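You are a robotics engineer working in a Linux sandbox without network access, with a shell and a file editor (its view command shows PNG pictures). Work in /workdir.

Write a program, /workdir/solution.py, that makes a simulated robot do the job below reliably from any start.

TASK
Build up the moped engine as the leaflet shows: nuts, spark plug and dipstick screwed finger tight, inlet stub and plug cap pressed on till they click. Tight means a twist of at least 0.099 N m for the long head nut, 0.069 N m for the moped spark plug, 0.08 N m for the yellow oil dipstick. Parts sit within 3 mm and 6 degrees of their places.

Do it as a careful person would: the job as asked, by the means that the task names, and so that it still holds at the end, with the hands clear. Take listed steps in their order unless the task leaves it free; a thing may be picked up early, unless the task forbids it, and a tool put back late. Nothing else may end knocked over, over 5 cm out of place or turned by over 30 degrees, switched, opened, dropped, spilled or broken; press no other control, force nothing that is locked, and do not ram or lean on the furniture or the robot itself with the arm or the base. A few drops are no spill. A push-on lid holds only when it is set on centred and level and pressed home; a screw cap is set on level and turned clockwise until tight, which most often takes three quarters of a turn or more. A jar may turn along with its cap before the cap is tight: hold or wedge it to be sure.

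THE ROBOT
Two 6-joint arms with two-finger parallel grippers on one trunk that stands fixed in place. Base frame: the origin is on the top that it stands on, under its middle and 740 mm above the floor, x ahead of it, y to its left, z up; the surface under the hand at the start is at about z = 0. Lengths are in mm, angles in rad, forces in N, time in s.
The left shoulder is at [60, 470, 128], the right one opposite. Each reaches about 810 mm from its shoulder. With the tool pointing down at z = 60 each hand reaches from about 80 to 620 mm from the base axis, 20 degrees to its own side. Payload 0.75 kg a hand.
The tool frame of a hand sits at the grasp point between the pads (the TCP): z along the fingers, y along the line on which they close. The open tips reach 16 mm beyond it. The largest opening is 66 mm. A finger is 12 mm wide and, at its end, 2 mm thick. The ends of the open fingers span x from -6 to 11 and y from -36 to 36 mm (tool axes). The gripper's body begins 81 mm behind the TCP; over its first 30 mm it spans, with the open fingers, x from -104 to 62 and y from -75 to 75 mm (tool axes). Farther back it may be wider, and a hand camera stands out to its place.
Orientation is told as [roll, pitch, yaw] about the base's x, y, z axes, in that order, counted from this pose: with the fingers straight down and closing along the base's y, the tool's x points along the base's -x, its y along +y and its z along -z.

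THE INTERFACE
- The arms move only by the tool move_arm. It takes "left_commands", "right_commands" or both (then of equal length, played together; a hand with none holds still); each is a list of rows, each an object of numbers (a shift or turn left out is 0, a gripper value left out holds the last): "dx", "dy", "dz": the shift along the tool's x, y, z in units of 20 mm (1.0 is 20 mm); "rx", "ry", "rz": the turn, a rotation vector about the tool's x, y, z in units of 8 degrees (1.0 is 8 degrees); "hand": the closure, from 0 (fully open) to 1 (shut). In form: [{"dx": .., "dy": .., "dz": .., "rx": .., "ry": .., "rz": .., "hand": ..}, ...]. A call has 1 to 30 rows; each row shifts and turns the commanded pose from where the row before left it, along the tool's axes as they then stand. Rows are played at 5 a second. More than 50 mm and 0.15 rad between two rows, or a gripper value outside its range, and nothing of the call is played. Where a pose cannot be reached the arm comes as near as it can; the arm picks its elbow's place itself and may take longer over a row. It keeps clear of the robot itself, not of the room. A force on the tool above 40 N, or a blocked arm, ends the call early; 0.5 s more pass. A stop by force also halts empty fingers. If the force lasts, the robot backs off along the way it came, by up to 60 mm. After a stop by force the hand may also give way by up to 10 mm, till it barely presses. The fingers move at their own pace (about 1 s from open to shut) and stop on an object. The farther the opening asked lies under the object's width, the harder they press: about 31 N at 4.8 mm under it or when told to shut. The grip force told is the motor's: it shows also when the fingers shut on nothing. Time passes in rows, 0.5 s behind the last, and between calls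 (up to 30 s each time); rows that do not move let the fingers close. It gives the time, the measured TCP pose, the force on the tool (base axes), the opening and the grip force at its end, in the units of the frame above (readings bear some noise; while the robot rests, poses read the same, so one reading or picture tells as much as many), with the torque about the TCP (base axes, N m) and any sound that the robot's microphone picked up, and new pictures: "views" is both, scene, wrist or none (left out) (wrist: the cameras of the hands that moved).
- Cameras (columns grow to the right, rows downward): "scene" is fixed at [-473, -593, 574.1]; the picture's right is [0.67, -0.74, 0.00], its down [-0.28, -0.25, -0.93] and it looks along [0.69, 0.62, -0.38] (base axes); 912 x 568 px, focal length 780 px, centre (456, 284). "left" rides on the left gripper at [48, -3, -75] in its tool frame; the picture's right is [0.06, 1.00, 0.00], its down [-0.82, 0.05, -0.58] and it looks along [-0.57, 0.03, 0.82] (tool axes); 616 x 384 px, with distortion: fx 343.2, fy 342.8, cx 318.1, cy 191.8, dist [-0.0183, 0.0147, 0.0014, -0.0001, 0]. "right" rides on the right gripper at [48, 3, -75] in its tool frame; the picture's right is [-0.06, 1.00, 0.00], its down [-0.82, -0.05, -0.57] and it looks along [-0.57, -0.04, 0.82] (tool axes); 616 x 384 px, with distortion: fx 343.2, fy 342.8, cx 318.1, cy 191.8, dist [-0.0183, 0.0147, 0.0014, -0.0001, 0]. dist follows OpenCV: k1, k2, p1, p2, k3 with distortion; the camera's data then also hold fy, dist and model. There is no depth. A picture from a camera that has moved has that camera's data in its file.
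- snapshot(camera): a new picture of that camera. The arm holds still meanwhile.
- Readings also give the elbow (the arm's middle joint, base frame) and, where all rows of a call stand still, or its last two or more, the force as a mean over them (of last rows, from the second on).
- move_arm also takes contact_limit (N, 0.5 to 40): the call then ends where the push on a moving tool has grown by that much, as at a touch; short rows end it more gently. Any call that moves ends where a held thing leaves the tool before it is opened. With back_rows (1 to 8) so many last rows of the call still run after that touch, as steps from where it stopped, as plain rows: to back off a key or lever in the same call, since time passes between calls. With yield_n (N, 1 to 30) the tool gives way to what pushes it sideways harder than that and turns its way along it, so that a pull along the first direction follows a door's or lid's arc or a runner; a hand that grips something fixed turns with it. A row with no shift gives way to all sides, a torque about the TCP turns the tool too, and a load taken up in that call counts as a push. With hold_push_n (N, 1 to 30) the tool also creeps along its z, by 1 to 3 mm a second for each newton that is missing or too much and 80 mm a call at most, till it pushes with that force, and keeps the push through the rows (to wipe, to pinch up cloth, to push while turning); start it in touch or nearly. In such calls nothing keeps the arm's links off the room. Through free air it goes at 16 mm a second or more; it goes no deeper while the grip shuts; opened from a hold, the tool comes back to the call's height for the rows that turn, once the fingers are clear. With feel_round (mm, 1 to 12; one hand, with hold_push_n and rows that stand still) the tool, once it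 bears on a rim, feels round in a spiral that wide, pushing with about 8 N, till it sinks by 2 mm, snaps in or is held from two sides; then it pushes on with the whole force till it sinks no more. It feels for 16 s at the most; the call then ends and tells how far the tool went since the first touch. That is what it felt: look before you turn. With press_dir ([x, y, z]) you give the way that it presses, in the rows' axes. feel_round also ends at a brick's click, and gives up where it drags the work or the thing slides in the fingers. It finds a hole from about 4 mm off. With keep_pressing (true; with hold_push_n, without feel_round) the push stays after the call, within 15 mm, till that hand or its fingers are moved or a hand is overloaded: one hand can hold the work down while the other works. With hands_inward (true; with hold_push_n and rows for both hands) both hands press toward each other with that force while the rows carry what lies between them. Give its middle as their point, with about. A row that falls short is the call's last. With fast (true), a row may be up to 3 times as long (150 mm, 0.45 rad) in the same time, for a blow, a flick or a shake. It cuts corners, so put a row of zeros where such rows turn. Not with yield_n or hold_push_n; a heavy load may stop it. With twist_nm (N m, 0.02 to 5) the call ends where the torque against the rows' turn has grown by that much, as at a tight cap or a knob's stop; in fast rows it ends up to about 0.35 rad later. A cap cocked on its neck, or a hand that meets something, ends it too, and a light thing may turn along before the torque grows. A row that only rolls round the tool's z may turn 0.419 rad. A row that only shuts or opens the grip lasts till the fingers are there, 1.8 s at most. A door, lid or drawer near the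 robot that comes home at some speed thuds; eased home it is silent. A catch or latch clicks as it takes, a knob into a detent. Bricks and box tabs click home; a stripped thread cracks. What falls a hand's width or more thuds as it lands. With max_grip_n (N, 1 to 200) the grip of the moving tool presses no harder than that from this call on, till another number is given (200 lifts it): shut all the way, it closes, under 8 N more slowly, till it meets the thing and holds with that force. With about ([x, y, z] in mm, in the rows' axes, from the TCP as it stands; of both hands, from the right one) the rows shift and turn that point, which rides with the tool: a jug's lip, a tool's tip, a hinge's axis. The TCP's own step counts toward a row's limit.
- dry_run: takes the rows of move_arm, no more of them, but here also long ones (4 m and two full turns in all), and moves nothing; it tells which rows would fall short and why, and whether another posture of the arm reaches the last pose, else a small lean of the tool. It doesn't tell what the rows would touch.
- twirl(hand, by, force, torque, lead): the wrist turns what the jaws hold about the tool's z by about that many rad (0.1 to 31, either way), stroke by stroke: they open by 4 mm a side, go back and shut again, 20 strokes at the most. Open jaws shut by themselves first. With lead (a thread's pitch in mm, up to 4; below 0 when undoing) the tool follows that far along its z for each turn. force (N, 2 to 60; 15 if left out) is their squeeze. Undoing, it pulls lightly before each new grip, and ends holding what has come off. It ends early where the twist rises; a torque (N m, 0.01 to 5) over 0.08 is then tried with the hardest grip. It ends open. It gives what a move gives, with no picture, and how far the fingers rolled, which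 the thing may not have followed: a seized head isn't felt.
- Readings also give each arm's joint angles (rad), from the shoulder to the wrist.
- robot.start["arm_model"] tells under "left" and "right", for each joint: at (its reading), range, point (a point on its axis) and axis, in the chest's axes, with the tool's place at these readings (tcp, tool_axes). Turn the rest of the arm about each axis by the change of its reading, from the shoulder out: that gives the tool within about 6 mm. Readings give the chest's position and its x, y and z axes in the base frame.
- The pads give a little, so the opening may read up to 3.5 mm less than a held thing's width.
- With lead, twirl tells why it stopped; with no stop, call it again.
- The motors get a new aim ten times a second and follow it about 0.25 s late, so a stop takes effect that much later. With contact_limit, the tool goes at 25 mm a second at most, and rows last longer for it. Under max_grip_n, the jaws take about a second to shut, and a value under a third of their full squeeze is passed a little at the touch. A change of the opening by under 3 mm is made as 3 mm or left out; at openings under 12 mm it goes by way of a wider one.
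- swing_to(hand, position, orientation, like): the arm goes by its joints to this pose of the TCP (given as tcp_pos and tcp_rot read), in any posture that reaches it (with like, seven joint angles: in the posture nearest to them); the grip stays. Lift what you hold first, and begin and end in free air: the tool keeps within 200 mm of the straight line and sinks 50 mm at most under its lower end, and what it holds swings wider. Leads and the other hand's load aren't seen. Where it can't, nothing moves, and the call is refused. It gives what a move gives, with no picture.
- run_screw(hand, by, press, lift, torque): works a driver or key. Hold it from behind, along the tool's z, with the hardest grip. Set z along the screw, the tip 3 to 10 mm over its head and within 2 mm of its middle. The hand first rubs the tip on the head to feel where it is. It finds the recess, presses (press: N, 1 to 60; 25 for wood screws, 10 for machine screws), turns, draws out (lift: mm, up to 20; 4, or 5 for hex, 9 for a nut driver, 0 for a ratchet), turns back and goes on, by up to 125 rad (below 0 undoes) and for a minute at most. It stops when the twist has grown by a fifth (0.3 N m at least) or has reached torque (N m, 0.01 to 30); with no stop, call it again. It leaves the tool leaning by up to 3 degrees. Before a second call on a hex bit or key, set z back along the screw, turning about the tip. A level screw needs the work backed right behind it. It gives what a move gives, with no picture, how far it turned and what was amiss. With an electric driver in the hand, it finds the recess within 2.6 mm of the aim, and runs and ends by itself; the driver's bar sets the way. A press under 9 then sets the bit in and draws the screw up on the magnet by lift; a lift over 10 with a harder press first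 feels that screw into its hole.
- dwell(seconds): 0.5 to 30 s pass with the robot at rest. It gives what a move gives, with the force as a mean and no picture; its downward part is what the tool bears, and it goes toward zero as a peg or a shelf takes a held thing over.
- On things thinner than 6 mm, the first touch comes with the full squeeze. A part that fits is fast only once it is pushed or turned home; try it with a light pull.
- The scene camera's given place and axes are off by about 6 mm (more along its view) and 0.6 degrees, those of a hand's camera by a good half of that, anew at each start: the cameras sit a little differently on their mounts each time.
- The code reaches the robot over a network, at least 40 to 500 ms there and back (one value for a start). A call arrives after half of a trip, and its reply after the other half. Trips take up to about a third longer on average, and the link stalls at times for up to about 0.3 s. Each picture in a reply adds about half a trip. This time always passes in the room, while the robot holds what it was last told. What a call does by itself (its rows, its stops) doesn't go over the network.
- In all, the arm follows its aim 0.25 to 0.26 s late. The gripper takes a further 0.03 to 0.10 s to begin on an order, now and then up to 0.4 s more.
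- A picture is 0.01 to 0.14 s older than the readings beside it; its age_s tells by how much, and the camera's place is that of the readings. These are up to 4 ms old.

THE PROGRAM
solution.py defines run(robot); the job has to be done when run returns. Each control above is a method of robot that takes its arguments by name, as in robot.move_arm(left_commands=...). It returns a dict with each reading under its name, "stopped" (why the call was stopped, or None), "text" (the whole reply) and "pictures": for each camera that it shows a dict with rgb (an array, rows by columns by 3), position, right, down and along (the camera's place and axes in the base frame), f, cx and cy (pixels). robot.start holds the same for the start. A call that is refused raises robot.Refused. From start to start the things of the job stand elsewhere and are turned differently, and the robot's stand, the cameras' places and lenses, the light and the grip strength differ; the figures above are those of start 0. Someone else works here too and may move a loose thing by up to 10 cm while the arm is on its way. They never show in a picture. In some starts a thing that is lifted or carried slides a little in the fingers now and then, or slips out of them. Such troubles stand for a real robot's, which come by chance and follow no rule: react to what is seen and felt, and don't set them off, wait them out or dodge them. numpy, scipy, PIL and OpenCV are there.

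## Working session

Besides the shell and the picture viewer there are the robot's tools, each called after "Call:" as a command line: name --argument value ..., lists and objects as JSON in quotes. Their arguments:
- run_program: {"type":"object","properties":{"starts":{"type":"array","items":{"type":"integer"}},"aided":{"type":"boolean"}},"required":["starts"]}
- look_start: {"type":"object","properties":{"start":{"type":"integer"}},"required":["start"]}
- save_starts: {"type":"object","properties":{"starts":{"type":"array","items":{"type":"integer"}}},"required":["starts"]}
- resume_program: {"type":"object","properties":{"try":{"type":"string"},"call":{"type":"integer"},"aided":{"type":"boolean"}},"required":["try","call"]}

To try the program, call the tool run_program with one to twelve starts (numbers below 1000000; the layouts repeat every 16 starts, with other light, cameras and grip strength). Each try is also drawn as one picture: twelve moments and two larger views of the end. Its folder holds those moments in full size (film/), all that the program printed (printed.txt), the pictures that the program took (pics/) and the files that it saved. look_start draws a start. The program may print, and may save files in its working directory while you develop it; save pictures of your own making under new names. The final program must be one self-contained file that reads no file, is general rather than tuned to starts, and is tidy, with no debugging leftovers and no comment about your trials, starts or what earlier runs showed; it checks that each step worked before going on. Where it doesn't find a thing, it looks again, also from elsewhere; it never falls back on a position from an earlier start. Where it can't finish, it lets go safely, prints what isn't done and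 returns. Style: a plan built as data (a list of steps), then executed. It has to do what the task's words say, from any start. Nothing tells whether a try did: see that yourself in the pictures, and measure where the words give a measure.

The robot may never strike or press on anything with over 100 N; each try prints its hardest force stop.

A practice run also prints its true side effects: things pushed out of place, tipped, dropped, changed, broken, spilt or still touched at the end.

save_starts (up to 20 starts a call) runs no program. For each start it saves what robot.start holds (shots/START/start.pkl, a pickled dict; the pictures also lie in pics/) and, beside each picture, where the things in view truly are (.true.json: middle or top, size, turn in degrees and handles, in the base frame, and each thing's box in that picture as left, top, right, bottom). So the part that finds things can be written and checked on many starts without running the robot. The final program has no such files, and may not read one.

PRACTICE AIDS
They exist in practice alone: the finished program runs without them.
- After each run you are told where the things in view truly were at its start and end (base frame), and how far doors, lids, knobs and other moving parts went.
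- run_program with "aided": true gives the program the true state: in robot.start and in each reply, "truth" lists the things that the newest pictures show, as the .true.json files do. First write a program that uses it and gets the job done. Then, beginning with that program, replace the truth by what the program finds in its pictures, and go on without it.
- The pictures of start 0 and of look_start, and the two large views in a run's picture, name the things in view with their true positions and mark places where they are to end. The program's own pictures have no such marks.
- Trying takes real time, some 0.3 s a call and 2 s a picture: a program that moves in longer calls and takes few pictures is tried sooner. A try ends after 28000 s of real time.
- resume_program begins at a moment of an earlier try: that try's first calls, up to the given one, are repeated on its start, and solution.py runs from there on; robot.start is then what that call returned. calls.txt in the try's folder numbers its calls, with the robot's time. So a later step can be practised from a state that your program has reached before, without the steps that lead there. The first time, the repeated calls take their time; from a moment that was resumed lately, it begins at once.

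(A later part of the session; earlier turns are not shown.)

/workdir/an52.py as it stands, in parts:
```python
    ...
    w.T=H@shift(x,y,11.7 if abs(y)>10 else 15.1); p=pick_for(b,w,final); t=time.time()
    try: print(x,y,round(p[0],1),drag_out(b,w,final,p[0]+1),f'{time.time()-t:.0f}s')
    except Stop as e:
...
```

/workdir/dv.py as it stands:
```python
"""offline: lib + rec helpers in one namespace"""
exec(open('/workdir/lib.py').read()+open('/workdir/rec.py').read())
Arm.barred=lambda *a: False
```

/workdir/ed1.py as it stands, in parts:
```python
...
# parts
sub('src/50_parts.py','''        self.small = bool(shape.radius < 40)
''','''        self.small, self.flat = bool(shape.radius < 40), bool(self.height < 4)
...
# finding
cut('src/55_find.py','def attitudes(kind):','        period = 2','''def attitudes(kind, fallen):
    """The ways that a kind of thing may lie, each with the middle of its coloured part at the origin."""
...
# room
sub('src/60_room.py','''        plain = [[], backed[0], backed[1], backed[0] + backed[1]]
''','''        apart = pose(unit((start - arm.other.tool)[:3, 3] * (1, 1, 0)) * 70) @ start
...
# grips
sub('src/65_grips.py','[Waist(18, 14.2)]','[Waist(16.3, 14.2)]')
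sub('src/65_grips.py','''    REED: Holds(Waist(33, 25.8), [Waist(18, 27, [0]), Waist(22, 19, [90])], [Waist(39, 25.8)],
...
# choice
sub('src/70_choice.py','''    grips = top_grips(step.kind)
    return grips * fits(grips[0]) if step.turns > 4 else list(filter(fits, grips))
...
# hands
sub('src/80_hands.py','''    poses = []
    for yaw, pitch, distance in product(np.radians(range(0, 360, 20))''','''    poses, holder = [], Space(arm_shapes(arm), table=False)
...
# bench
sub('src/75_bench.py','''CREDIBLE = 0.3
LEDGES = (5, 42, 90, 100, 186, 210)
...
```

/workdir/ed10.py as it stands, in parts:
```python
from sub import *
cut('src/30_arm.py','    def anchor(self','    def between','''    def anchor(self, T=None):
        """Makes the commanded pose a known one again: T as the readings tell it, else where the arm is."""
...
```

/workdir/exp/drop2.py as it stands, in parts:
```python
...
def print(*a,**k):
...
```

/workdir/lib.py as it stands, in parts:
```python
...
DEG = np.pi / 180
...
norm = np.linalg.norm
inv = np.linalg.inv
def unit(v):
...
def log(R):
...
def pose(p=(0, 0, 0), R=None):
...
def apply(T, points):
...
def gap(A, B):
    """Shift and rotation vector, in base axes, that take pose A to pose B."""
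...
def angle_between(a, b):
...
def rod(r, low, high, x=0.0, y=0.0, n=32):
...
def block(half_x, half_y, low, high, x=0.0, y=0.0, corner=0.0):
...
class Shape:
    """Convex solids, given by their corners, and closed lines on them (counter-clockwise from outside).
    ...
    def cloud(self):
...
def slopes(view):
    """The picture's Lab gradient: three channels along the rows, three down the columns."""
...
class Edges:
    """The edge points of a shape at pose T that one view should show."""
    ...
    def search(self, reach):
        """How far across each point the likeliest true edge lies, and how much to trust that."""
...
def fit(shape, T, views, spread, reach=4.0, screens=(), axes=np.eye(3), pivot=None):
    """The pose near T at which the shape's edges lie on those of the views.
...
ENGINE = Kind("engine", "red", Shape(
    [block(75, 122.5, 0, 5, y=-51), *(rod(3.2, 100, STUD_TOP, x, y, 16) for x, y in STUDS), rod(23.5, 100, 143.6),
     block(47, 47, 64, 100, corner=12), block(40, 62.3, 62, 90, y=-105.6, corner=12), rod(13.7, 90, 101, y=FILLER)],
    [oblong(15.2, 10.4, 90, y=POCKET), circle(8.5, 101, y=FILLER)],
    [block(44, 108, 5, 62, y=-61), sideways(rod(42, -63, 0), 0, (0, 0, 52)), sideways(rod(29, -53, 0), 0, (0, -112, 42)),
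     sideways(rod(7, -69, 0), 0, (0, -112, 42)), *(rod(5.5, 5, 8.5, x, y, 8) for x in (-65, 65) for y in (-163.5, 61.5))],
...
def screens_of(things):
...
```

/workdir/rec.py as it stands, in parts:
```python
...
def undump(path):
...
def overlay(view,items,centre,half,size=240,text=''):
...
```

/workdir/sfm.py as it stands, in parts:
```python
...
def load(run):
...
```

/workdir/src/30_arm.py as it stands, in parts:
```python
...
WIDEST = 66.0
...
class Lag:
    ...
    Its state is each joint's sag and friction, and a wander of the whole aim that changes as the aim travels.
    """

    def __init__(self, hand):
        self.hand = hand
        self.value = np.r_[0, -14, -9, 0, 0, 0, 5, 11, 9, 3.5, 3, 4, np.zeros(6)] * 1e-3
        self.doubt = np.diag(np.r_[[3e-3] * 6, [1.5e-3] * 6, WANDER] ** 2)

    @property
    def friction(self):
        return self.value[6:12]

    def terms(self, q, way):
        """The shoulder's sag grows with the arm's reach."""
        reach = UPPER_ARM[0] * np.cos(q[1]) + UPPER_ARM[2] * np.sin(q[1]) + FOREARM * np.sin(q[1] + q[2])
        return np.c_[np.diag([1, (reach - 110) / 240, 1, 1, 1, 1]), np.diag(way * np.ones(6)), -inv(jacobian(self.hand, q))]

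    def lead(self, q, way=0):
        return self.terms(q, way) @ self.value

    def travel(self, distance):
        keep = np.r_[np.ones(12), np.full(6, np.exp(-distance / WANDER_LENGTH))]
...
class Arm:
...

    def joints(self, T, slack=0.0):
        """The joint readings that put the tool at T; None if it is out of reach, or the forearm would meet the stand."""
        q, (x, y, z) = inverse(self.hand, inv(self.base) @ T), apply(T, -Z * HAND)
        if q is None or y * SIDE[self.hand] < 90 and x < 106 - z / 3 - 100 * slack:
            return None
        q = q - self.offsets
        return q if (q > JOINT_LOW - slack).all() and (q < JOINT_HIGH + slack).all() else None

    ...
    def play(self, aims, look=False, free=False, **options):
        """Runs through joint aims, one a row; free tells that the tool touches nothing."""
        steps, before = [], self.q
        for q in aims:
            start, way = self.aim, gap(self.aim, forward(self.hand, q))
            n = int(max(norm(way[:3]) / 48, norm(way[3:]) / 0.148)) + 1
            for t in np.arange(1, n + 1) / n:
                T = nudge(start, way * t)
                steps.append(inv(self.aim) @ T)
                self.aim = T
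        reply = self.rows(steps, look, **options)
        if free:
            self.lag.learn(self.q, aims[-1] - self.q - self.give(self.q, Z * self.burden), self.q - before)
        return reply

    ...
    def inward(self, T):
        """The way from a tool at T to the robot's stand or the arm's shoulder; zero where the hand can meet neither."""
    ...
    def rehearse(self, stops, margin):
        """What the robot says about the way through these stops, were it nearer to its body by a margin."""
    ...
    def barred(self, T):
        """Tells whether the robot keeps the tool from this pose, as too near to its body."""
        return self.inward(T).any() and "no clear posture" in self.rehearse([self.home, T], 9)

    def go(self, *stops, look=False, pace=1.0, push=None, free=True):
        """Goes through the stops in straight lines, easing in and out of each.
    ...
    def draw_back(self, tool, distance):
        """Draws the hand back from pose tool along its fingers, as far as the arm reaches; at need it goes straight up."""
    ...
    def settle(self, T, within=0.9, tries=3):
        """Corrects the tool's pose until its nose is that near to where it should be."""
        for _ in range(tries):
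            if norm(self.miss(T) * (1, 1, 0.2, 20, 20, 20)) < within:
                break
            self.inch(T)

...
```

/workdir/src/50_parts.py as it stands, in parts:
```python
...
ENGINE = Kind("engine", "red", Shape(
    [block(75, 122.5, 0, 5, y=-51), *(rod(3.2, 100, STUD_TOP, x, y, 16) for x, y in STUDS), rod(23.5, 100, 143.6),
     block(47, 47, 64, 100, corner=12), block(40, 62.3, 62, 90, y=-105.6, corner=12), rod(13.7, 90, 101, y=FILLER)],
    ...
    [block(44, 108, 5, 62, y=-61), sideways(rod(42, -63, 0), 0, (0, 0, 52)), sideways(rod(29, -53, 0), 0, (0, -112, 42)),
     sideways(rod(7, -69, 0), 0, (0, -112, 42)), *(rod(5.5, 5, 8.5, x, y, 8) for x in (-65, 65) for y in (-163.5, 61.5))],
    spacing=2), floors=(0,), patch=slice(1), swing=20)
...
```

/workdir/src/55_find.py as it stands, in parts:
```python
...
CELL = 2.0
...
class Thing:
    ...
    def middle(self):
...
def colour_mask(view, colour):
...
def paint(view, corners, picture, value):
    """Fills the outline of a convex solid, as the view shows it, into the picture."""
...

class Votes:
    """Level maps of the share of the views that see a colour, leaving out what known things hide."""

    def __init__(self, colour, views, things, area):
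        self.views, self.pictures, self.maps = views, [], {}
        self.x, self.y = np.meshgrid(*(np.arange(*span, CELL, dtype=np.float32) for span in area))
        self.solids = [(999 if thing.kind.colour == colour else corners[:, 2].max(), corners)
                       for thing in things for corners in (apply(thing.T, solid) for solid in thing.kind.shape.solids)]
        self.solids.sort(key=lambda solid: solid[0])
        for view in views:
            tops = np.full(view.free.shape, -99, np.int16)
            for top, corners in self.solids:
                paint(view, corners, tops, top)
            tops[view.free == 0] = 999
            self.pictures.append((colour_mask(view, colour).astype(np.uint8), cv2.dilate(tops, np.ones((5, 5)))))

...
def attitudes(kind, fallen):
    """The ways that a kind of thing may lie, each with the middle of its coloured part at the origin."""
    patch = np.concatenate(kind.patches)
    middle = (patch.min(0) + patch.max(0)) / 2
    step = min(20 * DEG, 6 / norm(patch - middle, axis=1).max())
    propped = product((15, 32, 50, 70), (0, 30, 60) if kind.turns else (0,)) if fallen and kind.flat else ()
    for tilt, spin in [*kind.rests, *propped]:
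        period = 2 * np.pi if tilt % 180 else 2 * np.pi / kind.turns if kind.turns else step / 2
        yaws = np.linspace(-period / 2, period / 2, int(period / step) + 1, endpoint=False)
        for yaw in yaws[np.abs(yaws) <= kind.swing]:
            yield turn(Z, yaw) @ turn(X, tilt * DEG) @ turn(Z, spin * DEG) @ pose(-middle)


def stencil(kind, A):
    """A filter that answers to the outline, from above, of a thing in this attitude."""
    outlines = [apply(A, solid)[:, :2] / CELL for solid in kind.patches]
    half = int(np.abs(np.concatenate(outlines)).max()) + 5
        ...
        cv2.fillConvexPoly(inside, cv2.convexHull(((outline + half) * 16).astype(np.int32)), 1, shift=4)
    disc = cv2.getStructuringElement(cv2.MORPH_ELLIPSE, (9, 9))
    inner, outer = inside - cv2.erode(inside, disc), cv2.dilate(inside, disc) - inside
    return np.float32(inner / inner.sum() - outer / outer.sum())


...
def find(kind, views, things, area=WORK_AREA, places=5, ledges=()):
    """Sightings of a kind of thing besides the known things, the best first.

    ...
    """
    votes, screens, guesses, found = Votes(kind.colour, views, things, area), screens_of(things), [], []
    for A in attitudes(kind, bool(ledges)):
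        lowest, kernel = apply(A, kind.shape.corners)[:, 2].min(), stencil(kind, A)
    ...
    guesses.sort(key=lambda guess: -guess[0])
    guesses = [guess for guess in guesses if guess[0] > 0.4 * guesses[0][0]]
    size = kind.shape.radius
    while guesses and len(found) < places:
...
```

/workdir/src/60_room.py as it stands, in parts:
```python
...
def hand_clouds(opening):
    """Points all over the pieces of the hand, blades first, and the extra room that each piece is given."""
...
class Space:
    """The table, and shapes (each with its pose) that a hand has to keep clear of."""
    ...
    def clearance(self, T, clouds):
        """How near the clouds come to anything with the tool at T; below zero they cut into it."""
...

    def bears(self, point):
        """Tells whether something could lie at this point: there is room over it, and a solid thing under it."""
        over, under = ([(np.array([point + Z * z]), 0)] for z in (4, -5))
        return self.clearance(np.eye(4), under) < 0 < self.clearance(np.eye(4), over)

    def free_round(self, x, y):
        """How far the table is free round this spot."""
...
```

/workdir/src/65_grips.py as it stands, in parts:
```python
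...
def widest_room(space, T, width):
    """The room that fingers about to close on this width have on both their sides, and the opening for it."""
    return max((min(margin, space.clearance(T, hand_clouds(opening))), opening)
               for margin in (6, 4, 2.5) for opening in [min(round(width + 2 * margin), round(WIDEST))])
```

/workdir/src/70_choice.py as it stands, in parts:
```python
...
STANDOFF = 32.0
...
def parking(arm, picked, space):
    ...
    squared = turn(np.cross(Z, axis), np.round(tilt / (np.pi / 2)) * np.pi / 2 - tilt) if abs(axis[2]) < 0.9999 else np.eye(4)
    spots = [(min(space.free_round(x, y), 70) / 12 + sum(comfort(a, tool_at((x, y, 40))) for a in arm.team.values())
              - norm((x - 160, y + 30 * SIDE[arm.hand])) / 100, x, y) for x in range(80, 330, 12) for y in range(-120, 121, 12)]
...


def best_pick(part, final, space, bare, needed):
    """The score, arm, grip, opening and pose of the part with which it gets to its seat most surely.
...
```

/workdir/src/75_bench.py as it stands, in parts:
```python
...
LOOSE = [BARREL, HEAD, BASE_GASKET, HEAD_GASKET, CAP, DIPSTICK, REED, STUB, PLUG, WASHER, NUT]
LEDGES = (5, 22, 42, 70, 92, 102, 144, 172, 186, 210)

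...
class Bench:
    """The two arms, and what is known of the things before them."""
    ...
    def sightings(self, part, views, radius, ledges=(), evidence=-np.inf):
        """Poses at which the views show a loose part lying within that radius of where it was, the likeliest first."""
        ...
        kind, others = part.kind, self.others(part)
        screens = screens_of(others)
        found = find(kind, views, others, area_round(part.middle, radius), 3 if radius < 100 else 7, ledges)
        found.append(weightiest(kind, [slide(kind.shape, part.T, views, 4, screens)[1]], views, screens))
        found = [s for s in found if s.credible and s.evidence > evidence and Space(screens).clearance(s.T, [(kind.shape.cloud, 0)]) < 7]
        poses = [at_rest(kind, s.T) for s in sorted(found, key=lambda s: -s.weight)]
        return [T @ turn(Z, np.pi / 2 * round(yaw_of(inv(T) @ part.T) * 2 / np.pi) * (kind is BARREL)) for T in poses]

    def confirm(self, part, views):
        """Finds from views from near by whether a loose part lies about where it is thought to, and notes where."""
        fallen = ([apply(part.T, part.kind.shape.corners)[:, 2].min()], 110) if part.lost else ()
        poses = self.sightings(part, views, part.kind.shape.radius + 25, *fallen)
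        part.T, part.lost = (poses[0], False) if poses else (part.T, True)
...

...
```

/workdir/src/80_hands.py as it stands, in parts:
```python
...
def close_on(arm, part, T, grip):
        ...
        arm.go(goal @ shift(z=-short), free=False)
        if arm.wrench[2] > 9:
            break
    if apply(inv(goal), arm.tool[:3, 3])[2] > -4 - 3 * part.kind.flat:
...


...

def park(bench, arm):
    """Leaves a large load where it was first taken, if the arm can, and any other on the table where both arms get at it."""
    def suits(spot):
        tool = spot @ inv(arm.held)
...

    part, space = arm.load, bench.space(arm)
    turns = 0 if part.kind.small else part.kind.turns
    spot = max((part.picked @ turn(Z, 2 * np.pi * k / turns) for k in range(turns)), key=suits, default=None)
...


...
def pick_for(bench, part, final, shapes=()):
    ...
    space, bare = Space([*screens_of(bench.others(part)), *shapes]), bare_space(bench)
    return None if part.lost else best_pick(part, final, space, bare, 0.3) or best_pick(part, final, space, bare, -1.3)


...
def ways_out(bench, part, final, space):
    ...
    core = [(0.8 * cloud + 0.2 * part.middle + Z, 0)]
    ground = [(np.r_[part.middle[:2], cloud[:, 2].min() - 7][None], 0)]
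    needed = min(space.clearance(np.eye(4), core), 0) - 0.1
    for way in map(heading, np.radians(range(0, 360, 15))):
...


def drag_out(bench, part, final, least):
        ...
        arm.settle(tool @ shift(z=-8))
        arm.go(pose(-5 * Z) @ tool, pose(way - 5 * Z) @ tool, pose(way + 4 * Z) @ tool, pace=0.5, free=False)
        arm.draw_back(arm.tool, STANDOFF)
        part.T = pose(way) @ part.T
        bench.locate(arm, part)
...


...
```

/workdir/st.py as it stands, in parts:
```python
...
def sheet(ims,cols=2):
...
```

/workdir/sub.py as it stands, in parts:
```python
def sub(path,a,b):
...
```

View /tmp/m.png

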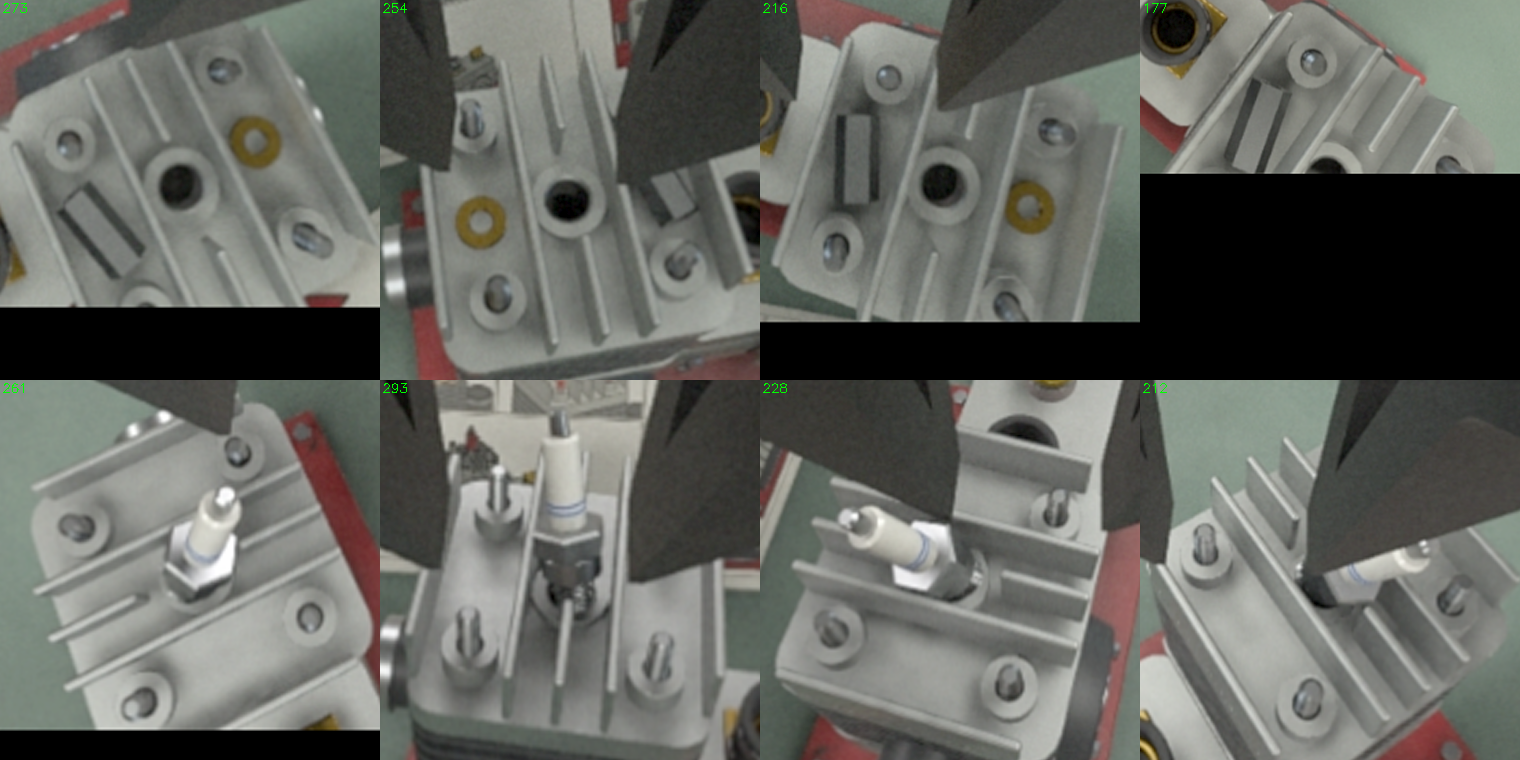

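```bash
cd /workdir && cat > an56.py <<'E'
from st import *
def unexplained(view,screens,thr=2.5):
    edges=np.uint8(norm(np.concatenate(slopes(view),2),axis=2)>thr)
    known=np.zeros_like(edges)
    for shape,T in screens:
        u,v=Edges(shape,T,view,screens).uv.round().astype(int).T; known[v,u]=1
    disc=lambda n: cv2.getStructuringElement(cv2.MORPH_ELLIPSE,(n,n))
    return cv2.morphologyEx(cv2.medianBlur(edges*(1-cv2.dilate(known,disc(5))),3),cv2.MORPH_CLOSE,disc(15))
ims=[]
for run,n,c in (('049_start13',760,(-1,-30,192)),('049_start9',780,(10,5,218)),('049_start11',372,(0,0,200))):
    f=[f for f in sorted(glob.glob(f'runs/{run}/dbg/*search.pkl')) if int(f.split('/')[-1][:4])>n][0]
    things,i,views,radius,ledges,tr=undump(f); E=things[1].T; scr=screens_of(t for t in things if t.mounted)
    for v in views[:4]:
        m=unexplained(v,scr); w=copy(v); w.rgb=v.rgb.copy(); w.rgb[m>0,2]=255; w.rgb[m>0,1]//=2
        ims.append(overlay(w,[],apply(E,(0,0,200)),75,380,f'{norm(v.eye-apply(E,c)):.0f}')[:,:,::-1])
sheet(ims,4)
E
OMP_NUM_THREADS=1 python3 an56.py
```

```text
(no output)
```

View /tmp/m.png

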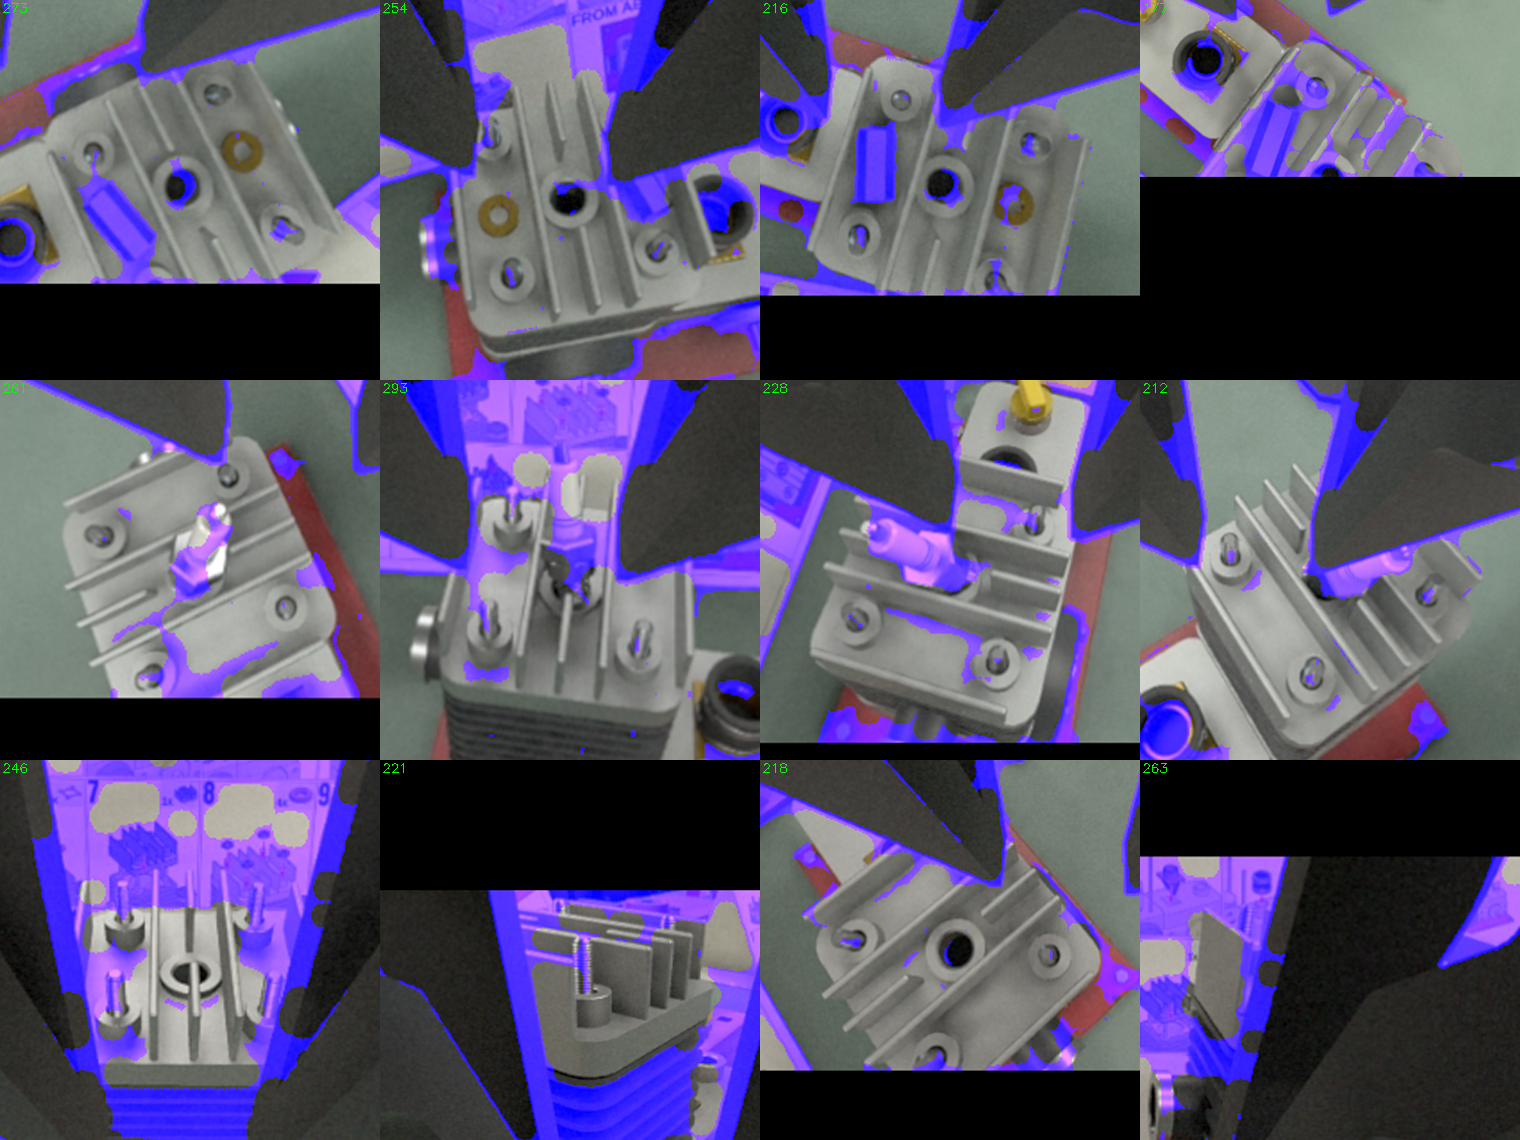

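```bash
cd /workdir && cat > an57.py <<'E'
from st import *
data=[]
for f in sorted(glob.glob('runs/049_start*/dbg/*search.pkl')):
    things,i,views,radius,ledges,tr=undump(f); E=things[1].T; scr=screens_of(t for t in things if t is not things[1] and not t.lost)
    if radius>80: continue
    for v in views:
        if v.eye[2]<260 and norm(v.eye-things[1].middle)<260: data.append((v,E,scr))
print(len(data)); data=data[::max(len(data)//30,1)]
body=Shape([],bulk=ENGINE.shape.solids[1:])
for top in (5,6.5,8,9):
    row=[]
    for d in (0,-0.7,-1.5):
        S=Shape([block(75+d,122.5+d,0,top,y=-51)],spacing=2); F=T=0
        for v,E,scr in data:
            _,q,n=fit(S,E,[v],(0.5,0.5,0.2,1e-3,1e-3,2e-3),1.5,scr+[(body,E)]); F+=q*(n+30); T+=n
        row.append(round(F/T,3))
    print(top,row)
E
OMP_NUM_THREADS=1 python3 an57.py
```

```text
79
5 [np.float64(0.643), np.float64(0.648), np.float64(0.588)]
6.5 [np.float64(0.683), np.float64(0.633), np.float64(0.568)]
8 [np.float64(0.567), np.float64(0.56), np.float64(0.494)]
9 [np.float64(0.555), np.float64(0.565), np.float64(0.516)]
```

```bash
cd /workdir && cat > an58.py <<'E'
import pickle,glob,numpy as np
for run in sorted(glob.glob('runs/049*')):
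    f=open(run+'/log.pkl','rb'); F=[]
    while True:
        try: n,name,kw,r=pickle.load(f)
        except EOFError: break
        if name=='move_arm':
            h='left' if 'left_commands' in kw else 'right'
            if len(kw[h+'_commands'])>9 and kw['views']=='wrist' and r[h+'_gripper_force']<1: F.append(r[h+'_ft_force'])
    F=np.array(F); print(run[-7:],len(F),F[:,2].min(),F[:,2].max(),np.abs(F[:,:2]).max(),end=' | ')
E
python3 an58.py; cat > ed_tmp.py <<'E'
from sub import *
sub('src/50_parts.py','block(75, 122.5, 0, 5, y=-51)','block(75, 122.5, 0, 7, y=-51)')
sub('src/50_parts.py','rod(5.5, 5, 8.5, x, y, 8)','rod(5.5, 7, 11, x, y, 8)')
sub('src/75_bench.py','LEDGES = (5, 22,','LEDGES = (8, 22,')
sub('src/30_arm.py','''        return self.inward(T).any() and "no clear posture" in self.rehearse([self.home, T], 9)''',
'''        verdict = self.rehearse([self.home, T], 9) if self.inward(T).any() else ""
        return "no clear posture" in verdict and "other arm" not in verdict''')
sub('src/30_arm.py','''    def joints(self, T, slack=0.0):''','''    @property
    def bears_down(self):
        """Tells whether the tool plainly rests on something."""
        return self.wrench[2] > 9

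    def joints(self, T, slack=0.0):''')
sub('src/30_arm.py','''        if free:
            self.lag.learn''','''        if free and not self.bears_down:
            self.lag.learn''')
sub('src/30_arm.py','''(1, 1, 0.2, 20, 20, 20)) < within:''','''(1, 1, 0.2, 20, 20, 20)) < within or self.bears_down:''')
sub('src/80_hands.py','''        if arm.wrench[2] > 9:
            break''','''        if arm.bears_down:
            break''')
sub('src/80_hands.py','best_pick(part, final, space, bare, -1.3)','best_pick(part, final, space, bare, -0.9)')
sub('src/65_grips.py','''    return max((min(margin, space.clearance(T, hand_clouds(opening))), opening)
               for margin in (6, 4, 2.5) for opening in [min(round(width + 2 * margin), round(WIDEST))])''',
'''    return max(((min(margin, space.clearance(T, hand_clouds(opening))), opening)
                for margin in (6, 4, 2.5) for opening in [min(round(width + 2 * margin), round(WIDEST))]),
               key=lambda option: option[0] + option[1] / 10)''')
# parking elsewhere
sub('src/80_hands.py','''def park(bench, arm):
    """Leaves a large load where it was first taken, if the arm can, and any other on the table where both arms get at it."""''',
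'''def park(bench, arm, in_the_open=False):
    """Leaves the load on the table where both arms get at it; a large one goes back to its first place if it can."""''')
sub('src/80_hands.py','turns = 0 if part.kind.small else part.kind.turns','turns = 0 if part.kind.small or in_the_open else part.kind.turns')
sub('src/80_hands.py','''        else:
            park(bench, arm)
    raise''','''        else:
            park(bench, arm, in_the_open=True)
    raise''')
sub('src/70_choice.py','''    spots = [(min(space.free_round(x, y), 70) / 12 + sum''','''    ample = max(70, shape.radius + 35)
    spots = [(min(space.free_round(x, y), ample) / 12 + sum''')
# search
sub('src/55_find.py','''class Votes:
    """Level maps of the share of the views that see a colour, leaving out what known things hide."""

    def __init__(self, colour, views, things, area):
        self.views, self.pictures, self.maps = views, [], {}
        self.x, self.y = np.meshgrid(*(np.arange(*span, CELL, dtype=np.float32) for span in area))
        self.solids = [(999 if thing.kind.colour == colour else corners[:, 2].max(), corners)
''','''def disc(size):
    return cv2.getStructuringElement(cv2.MORPH_ELLIPSE, (size, size))


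def bare_pixels(view, screens):
    """Where the view shows these shapes, with no edges on them but their own."""
    covered, expected = np.zeros((2, *view.free.shape), np.uint8)
    for shape, T in screens:
        for solid in shape.solids:
            paint(view, apply(T, solid), covered, 1)
        expected[tuple(Edges(shape, T, view, screens).uv.round().astype(int).T[::-1])] = 1
    edges = (norm(np.concatenate(slopes(view), 2), axis=2) > 2.5) * view.free * (1 - cv2.dilate(expected, disc(5)))
    return covered > cv2.morphologyEx(cv2.medianBlur(edges, 3), cv2.MORPH_CLOSE, disc(15))


class Votes:
    """Level maps of the share of the views that see a colour, leaving out what known things hide.

    On those of them that are a backdrop, the colour counts where there are edges that do not belong to them.
    """

    def __init__(self, colour, views, things, area, backdrop):
        self.views, self.pictures, self.maps = views, [], {}
        self.x, self.y = np.meshgrid(*(np.arange(*span, CELL, dtype=np.float32) for span in area))
        self.solids = [(999 if thing.kind.colour == colour and thing not in backdrop else corners[:, 2].max(), corners)
''')
sub('src/55_find.py','''            self.pictures.append((colour_mask(view, colour).astype(np.uint8), cv2.dilate(tops, np.ones((5, 5)))))''',
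'''            coloured = colour_mask(view, colour) > (bare_pixels(view, screens_of(backdrop)) if backdrop else 0)
            self.pictures.append((coloured.astype(np.uint8), cv2.dilate(tops, np.ones((5, 5)))))''')
sub('src/55_find.py','''    disc = cv2.getStructuringElement(cv2.MORPH_ELLIPSE, (9, 9))
    inner, outer = inside - cv2.erode(inside, disc), cv2.dilate(inside, disc) - inside''','''    inner, outer = inside - cv2.erode(inside, disc(9)), cv2.dilate(inside, disc(9)) - inside''')
sub('src/55_find.py','''    propped = product((15, 32, 50, 70), (0, 30, 60) if kind.turns else (0,)) if fallen and kind.flat else ()
    for tilt, spin in [*kind.rests, *propped]:''','''    tilts = (15, 32, 50, 70) if kind.flat else (25, 50) if kind.small else ()
    for tilt, spin in [*kind.rests, *product(tilts * fallen, (0,) if kind.small else (0, 30, 60))]:''')
sub('src/55_find.py','''    votes, screens, guesses, found = Votes(kind.colour, views, things, area), screens_of(things), [], []
''','''    backdrop = [thing for thing in things if thing.mounted and ledges and kind.colour == "grey"]
    votes, screens, guesses, found = Votes(kind.colour, views, things, area, backdrop), screens_of(things), [], []
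    space = Space(screens)
''')
sub('src/55_find.py','''    guesses = [guess for guess in guesses if guess[0] > 0.4 * guesses[0][0]]
''','''    guesses = [guess for guess in guesses if guess[0] > 0.4 * guesses[0][0] and not (ledges and space.buries(guess[1][:3, 3]))]
''')
sub('src/60_room.py','''    def bears(self, point):
        """Tells whether something could lie at this point: there is room over it, and a solid thing under it."""
        over, under = ([(np.array([point + Z * z]), 0)] for z in (4, -5))
        return self.clearance(np.eye(4), under) < 0 < self.clearance(np.eye(4), over)
''','''    def buries(self, point, depth=0.0):
        """Tells whether the point lies at least that deep within something."""
        return self.clearance(pose(point), [(np.zeros((1, 3)), 0)]) < -depth

    def bears(self, point):
        """Tells whether something could lie at this point: there is room over it, and a solid thing under it."""
        return self.buries(point - 5 * Z) and not self.buries(point + 4 * Z)
''')
sub('src/75_bench.py','''        screens = screens_of(others)
        found = find(''','''        screens = screens_of(others)
        space, found = Space(screens), find(''')
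sub('src/75_bench.py','''        found = [s for s in found if s.credible and s.evidence > evidence and Space(screens).clearance(s.T, [(kind.shape.cloud, 0)]) < 7]
''','''        found = [s for s in found if s.credible and s.evidence > evidence
                 and space.clearance(s.T, [(kind.shape.cloud, 0)]) < 7 and not space.buries(s.middle + 6 * Z, 1.5)]
''')
sub('src/75_bench.py','''        fallen = ([apply(part.T, part.kind.shape.corners)[:, 2].min()], 110) if part.lost else ()
        poses = self.sightings(part, views, part.kind.shape.radius + 25, *fallen)''','''        lowest = apply(part.T, part.kind.shape.corners)[:, 2].min()
        ledges = [lowest] if part.lost or lowest > 50 else []
        poses = self.sightings(part, views, part.kind.shape.radius + 25, ledges, 110 if part.lost else -np.inf)''')
sub('src/80_hands.py','''    ground = [(np.r_[part.middle[:2], cloud[:, 2].min() - 7][None], 0)]
''','''    ground = np.r_[part.middle[:2], cloud[:, 2].min() - 11]
''')
sub('src/80_hands.py','''        while reach < 60 and space.clearance(pose(way * (reach + 2)), core) > needed \\
                and space.clearance(pose(way * (reach + 7)), ground) < 0:''','''        while reach < 60 and space.clearance(pose(way * (reach + 2)), core) > needed and space.buries(ground + way * (reach + 7)):''')
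sub('src/80_hands.py','''        arm.go(pose(-5 * Z) @ tool, pose(way - 5 * Z) @ tool, pose(way + 4 * Z) @ tool, pace=0.5, free=False)
        arm.draw_back(arm.tool, STANDOFF)
        part.T = pose(way) @ part.T''','''        arm.go(tool, push=-6 * Z)
        down = gap(tool, arm.tool)[2] - 6
        arm.go(pose(way + 3 * unit(way) + down * Z) @ tool, pose(way + 4 * Z) @ tool, pace=0.5, free=False)
        arm.draw_back(arm.tool, STANDOFF)
        part.T = pose(0.6 * way) @ part.T''')
E
python3 ed_tmp.py && python3 build.py && cat > an59.py <<'E'
"""an59.py glob [maxradius]: sightings on the search dumps"""
from st import *
for f in sorted(glob.glob(f'runs/{sys.argv[1]}*search.pkl')):
    things,i,views,radius,ledges,tr=undump(f); part=things[i]
    if radius>float(sys.argv[2]) or len(sys.argv)>3 and sys.argv[3] not in part.kind.name: continue
    b=Bench.__new__(Bench); b.things=things; t=time.time(); E=inv(things[1].T)
    r=b.sightings(part,views,radius,LEDGES if len(ledges)>1 else ledges,*([110] if len(ledges)==1 else []))
    tr=[c for c in tr if all(norm(x.middle-c)>12 for x in things if x.kind is part.kind and x is not part)]
    print(f[9:].replace('/dbg/',' ')[:-11],part.kind.name[-6:],f'r{radius:.0f} n{len(views)}',*[f'{apply(E@T,part.kind.shape.middle).round().astype(int).tolist()}t{angle_between(T[:3,2],Z)/DEG:.0f}'.replace(' ','') for T in r[:3]],'| true',*[str(apply(E,c).round().astype(int).tolist()).replace(' ','') for c in tr[:1]],f'{time.time()-t:.0f}s',flush=True)
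E
export OMP_NUM_THREADS=1; echo; (python3 an59.py '049*/dbg/' 135 nut > /tmp/o1 2>&1 &  python3 an59.py '049*/dbg/' 135 plug > /tmp/o2 2>&1; python3 an59.py '049_start8/dbg/1' 210 washer >> /tmp/o2 2>&1; wait); cat /tmp/o1 /tmp/o2 | cut -c1-150
```

```text
start10 143 -3.8 2.9 7.1 | start11 196 -4.7 3.2 7.8 | start12 184 -3.8 3.1 7.4 | start13 147 -4.2 29.3 6.4 | start14 160 -3.2 2.3 8.3 | start15 162 -4.8 2.7 7.1 | _start8 241 -3.4 2.7 6.3 | _start9 145 -4.6 2.9 7.3 | 
start10 0641 ad nut r70 n4 [-56,-81,22]t8 [-55,-103,84]t25 | true [-59,-84,21] 2s
start10 0647 ad nut r40 n3 [-56,-80,20]t0 [-56,-80,20]t0 | true [-59,-84,21] 1s
start11 0386 ad nut r70 n4 [-10,61,158]t0 | true [-107,69,8] 2s
start11 0392 ad nut r40 n3 | true [-107,69,8] 2s
start11 0401 ad nut r130 n11 [-112,69,7]t90 | true [-107,69,8] 6s
start11 0407 ad nut r40 n3 [-112,68,7]t90 [-112,68,7]t90 | true [-107,69,8] 1s
start11 0757 ad nut r70 n4 | true [-147,-151,6] 2s
start11 0765 ad nut r130 n8 | true [-147,-151,6] 4s
start11 0785 ad nut r40 n3 [-152,-151,5]t89 [-152,-151,5]t89 [-115,-140,5]t89 | true [-147,-151,6] 1s
start12 0321 ad nut r70 n4 | true [134,44,7] 2s
start12 0334 ad nut r130 n8 | true [134,44,7] 4s
start12 0358 ad nut r40 n3 [131,43,7]t91 [131,43,7]t91 | true [134,44,7] 1s
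start13 0779 ad nut r70 n4 [1,-30,192]t83 | true [-1,-33,192] 2s
start13 0792 ad nut r130 n8 [1,-30,192]t83 [2,57,158]t27 | true [-1,-33,192] 5s
start13 0812 ad nut r40 n3 | true [-1,-33,192] 2s
start13 0843 ad nut r40 n3 | true [-1,-33,192] 1s
start13 0876 ad nut r40 n3 | true [-1,-33,192] 0s
start13 1034 ad nut r40 n3 | true [-1,-33,192] 2s
start14 0356 ad nut r70 n4 | true [-115,-180,5] 2s
start14 0366 ad nut r130 n8 | true [-115,-180,5] 5s
start14 0387 ad nut r40 n3 [-113,-182,5]t90 [-113,-182,5]t90 | true [-115,-180,5] 1s
start15 0621 ad nut r70 n4 | true [-50,134,8] 2s
start15 0631 ad nut r130 n8 [-44,129,8]t88 [-48,-98,82]t25 [-58,-45,97]t90 | true [-50,134,8] 5s
start15 0637 ad nut r40 n3 [-44,129,7]t90 [-44,129,7]t90 | true [-50,134,8] 1s
start8 0910 ad nut r70 n4 [-24,-23,212]t0 | true [-351,-33,7] 2s
start8 0916 ad nut r40 n3 | true [-351,-33,7] 1s
start8 0927 ad nut r130 n11 [40,-59,75]t88 | true [-351,-33,7] 5s
start8 0935 ad nut r40 n3 | true [-351,-33,7] 1s
start8 0981 ad nut r40 n3 [-350,-35,7]t88 [-350,-35,7]t88 | true [-351,-33,7] 1s
start9 0618 ad nut r70 n4 [-7,51,156]t52 | true [-113,-28,6] 2s
start9 0628 ad nut r130 n8 [-121,-28,6]t91 [-7,51,156]t52 [-53,-103,83]t31 | true [-113,-28,6] 5s
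start9 0634 ad nut r40 n3 [-121,-29,6]t90 [-121,-29,6]t90 | true [-113,-28,6] 1s
start11 0561 k plug r70 n4 | true 3s
start11 0570 k plug r130 n8 | true 7s
start11 0615 k plug r59 n3 [50,-383,18]t90 | true 2s
start12 0730 k plug r70 n4 [-197,-154,32]t0 | true [-195,-152,31] 2s
start12 0738 k plug r59 n3 [-197,-155,30]t0 [-197,-155,30]t0 | true [-195,-152,31] 1s
start9 0793 k plug r70 n4 [9,3,219]t24 | true [17,5,218] 3s
start9 0803 k plug r130 n8 [9,3,219]t24 [-45,-109,74]t0 | true [17,5,218] 6s
start8 1078 washer r70 n4 [11,-31,184]t0 | true 2s
start8 1080 washer r34 n0 | true 0s
start8 1092 washer r130 n8 [11,-31,184]t0 | true 2s
start8 1094 washer r34 n0 | true 0s
start8 1106 washer r200 n12 [11,-31,184]t0 | true 3s
start8 1151 washer r34 n3 | true 1s
start8 1157 washer r34 n3 | true 1s
```

```bash
cd /workdir && ls && wc -l src/* && cat build.py | head -60
```

```text
KEEP
RESUME
__pycache__
an1.py
an10.py
an11.py
an12.py
an13.py
an14.py
an15.py
an16.py
an17.py
an18.py
an19.py
an2.py
an20.py
an21.py
an22.py
an23.py
an24.py
an25.py
an26.py
an27.py
an3.py
an30.py
an31.py
an32.py
an33.py
an34.py
an35.py
an36.py
an37.py
an38.py
an39.py
an4.py
an40.py
an41.py
an42.py
an43.py
an44.py
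an45.py
an46.py
an47.py
an48.py
an5.py
an50.py
an51.py
an52.py
an53.py
an54.py
an55.py
an56.py
an57.py
an58.py
an59.py
an6.py
an7.py
an8.py
an9.py
build.py
dbg.py
dev.py
dv.py
ed1.py
ed2.py
ed3.py
ed_tmp.py
exp
lg.py
lib.py
mont.py
off.py
pics
pv.py
rec.py
runs
sfm.py
shots
show.py
solution.py
src
src_bak_ctx10
src_bak_ctx11
src_bak_ctx12
src_bak_ctx13
src_bak_ctx14
src_bak_ctx15
src_bak_ctx16
src_bak_ctx8
src_bak_ctx9
st.py
start0
sub.py
   146 src/10_geom.py
   103 src/15_shape.py
   176 src/20_view.py
   320 src/30_arm.py
    86 src/40_calib.py
    90 src/50_parts.py
   257 src/55_find.py
   132 src/60_room.py
   124 src/65_grips.py
    30 src/68_plan.py
   123 src/70_choice.py
   215 src/75_bench.py
   289 src/80_hands.py
   227 src/85_mount.py
    86 src/90_run.py
  2404 total
import sys,glob
src=''.join(open(f).read() for f in sorted(glob.glob('/workdir/src/*.py')))
open('/workdir/lib.py','w').write(src)
if len(sys.argv)>1 and sys.argv[1]!='final':
    open('/workdir/solution.py','w').write(src+open('/workdir/rec.py').read()+open(sys.argv[1]).read())
elif len(sys.argv)>1: open('/workdir/solution.py','w').write(src)
```

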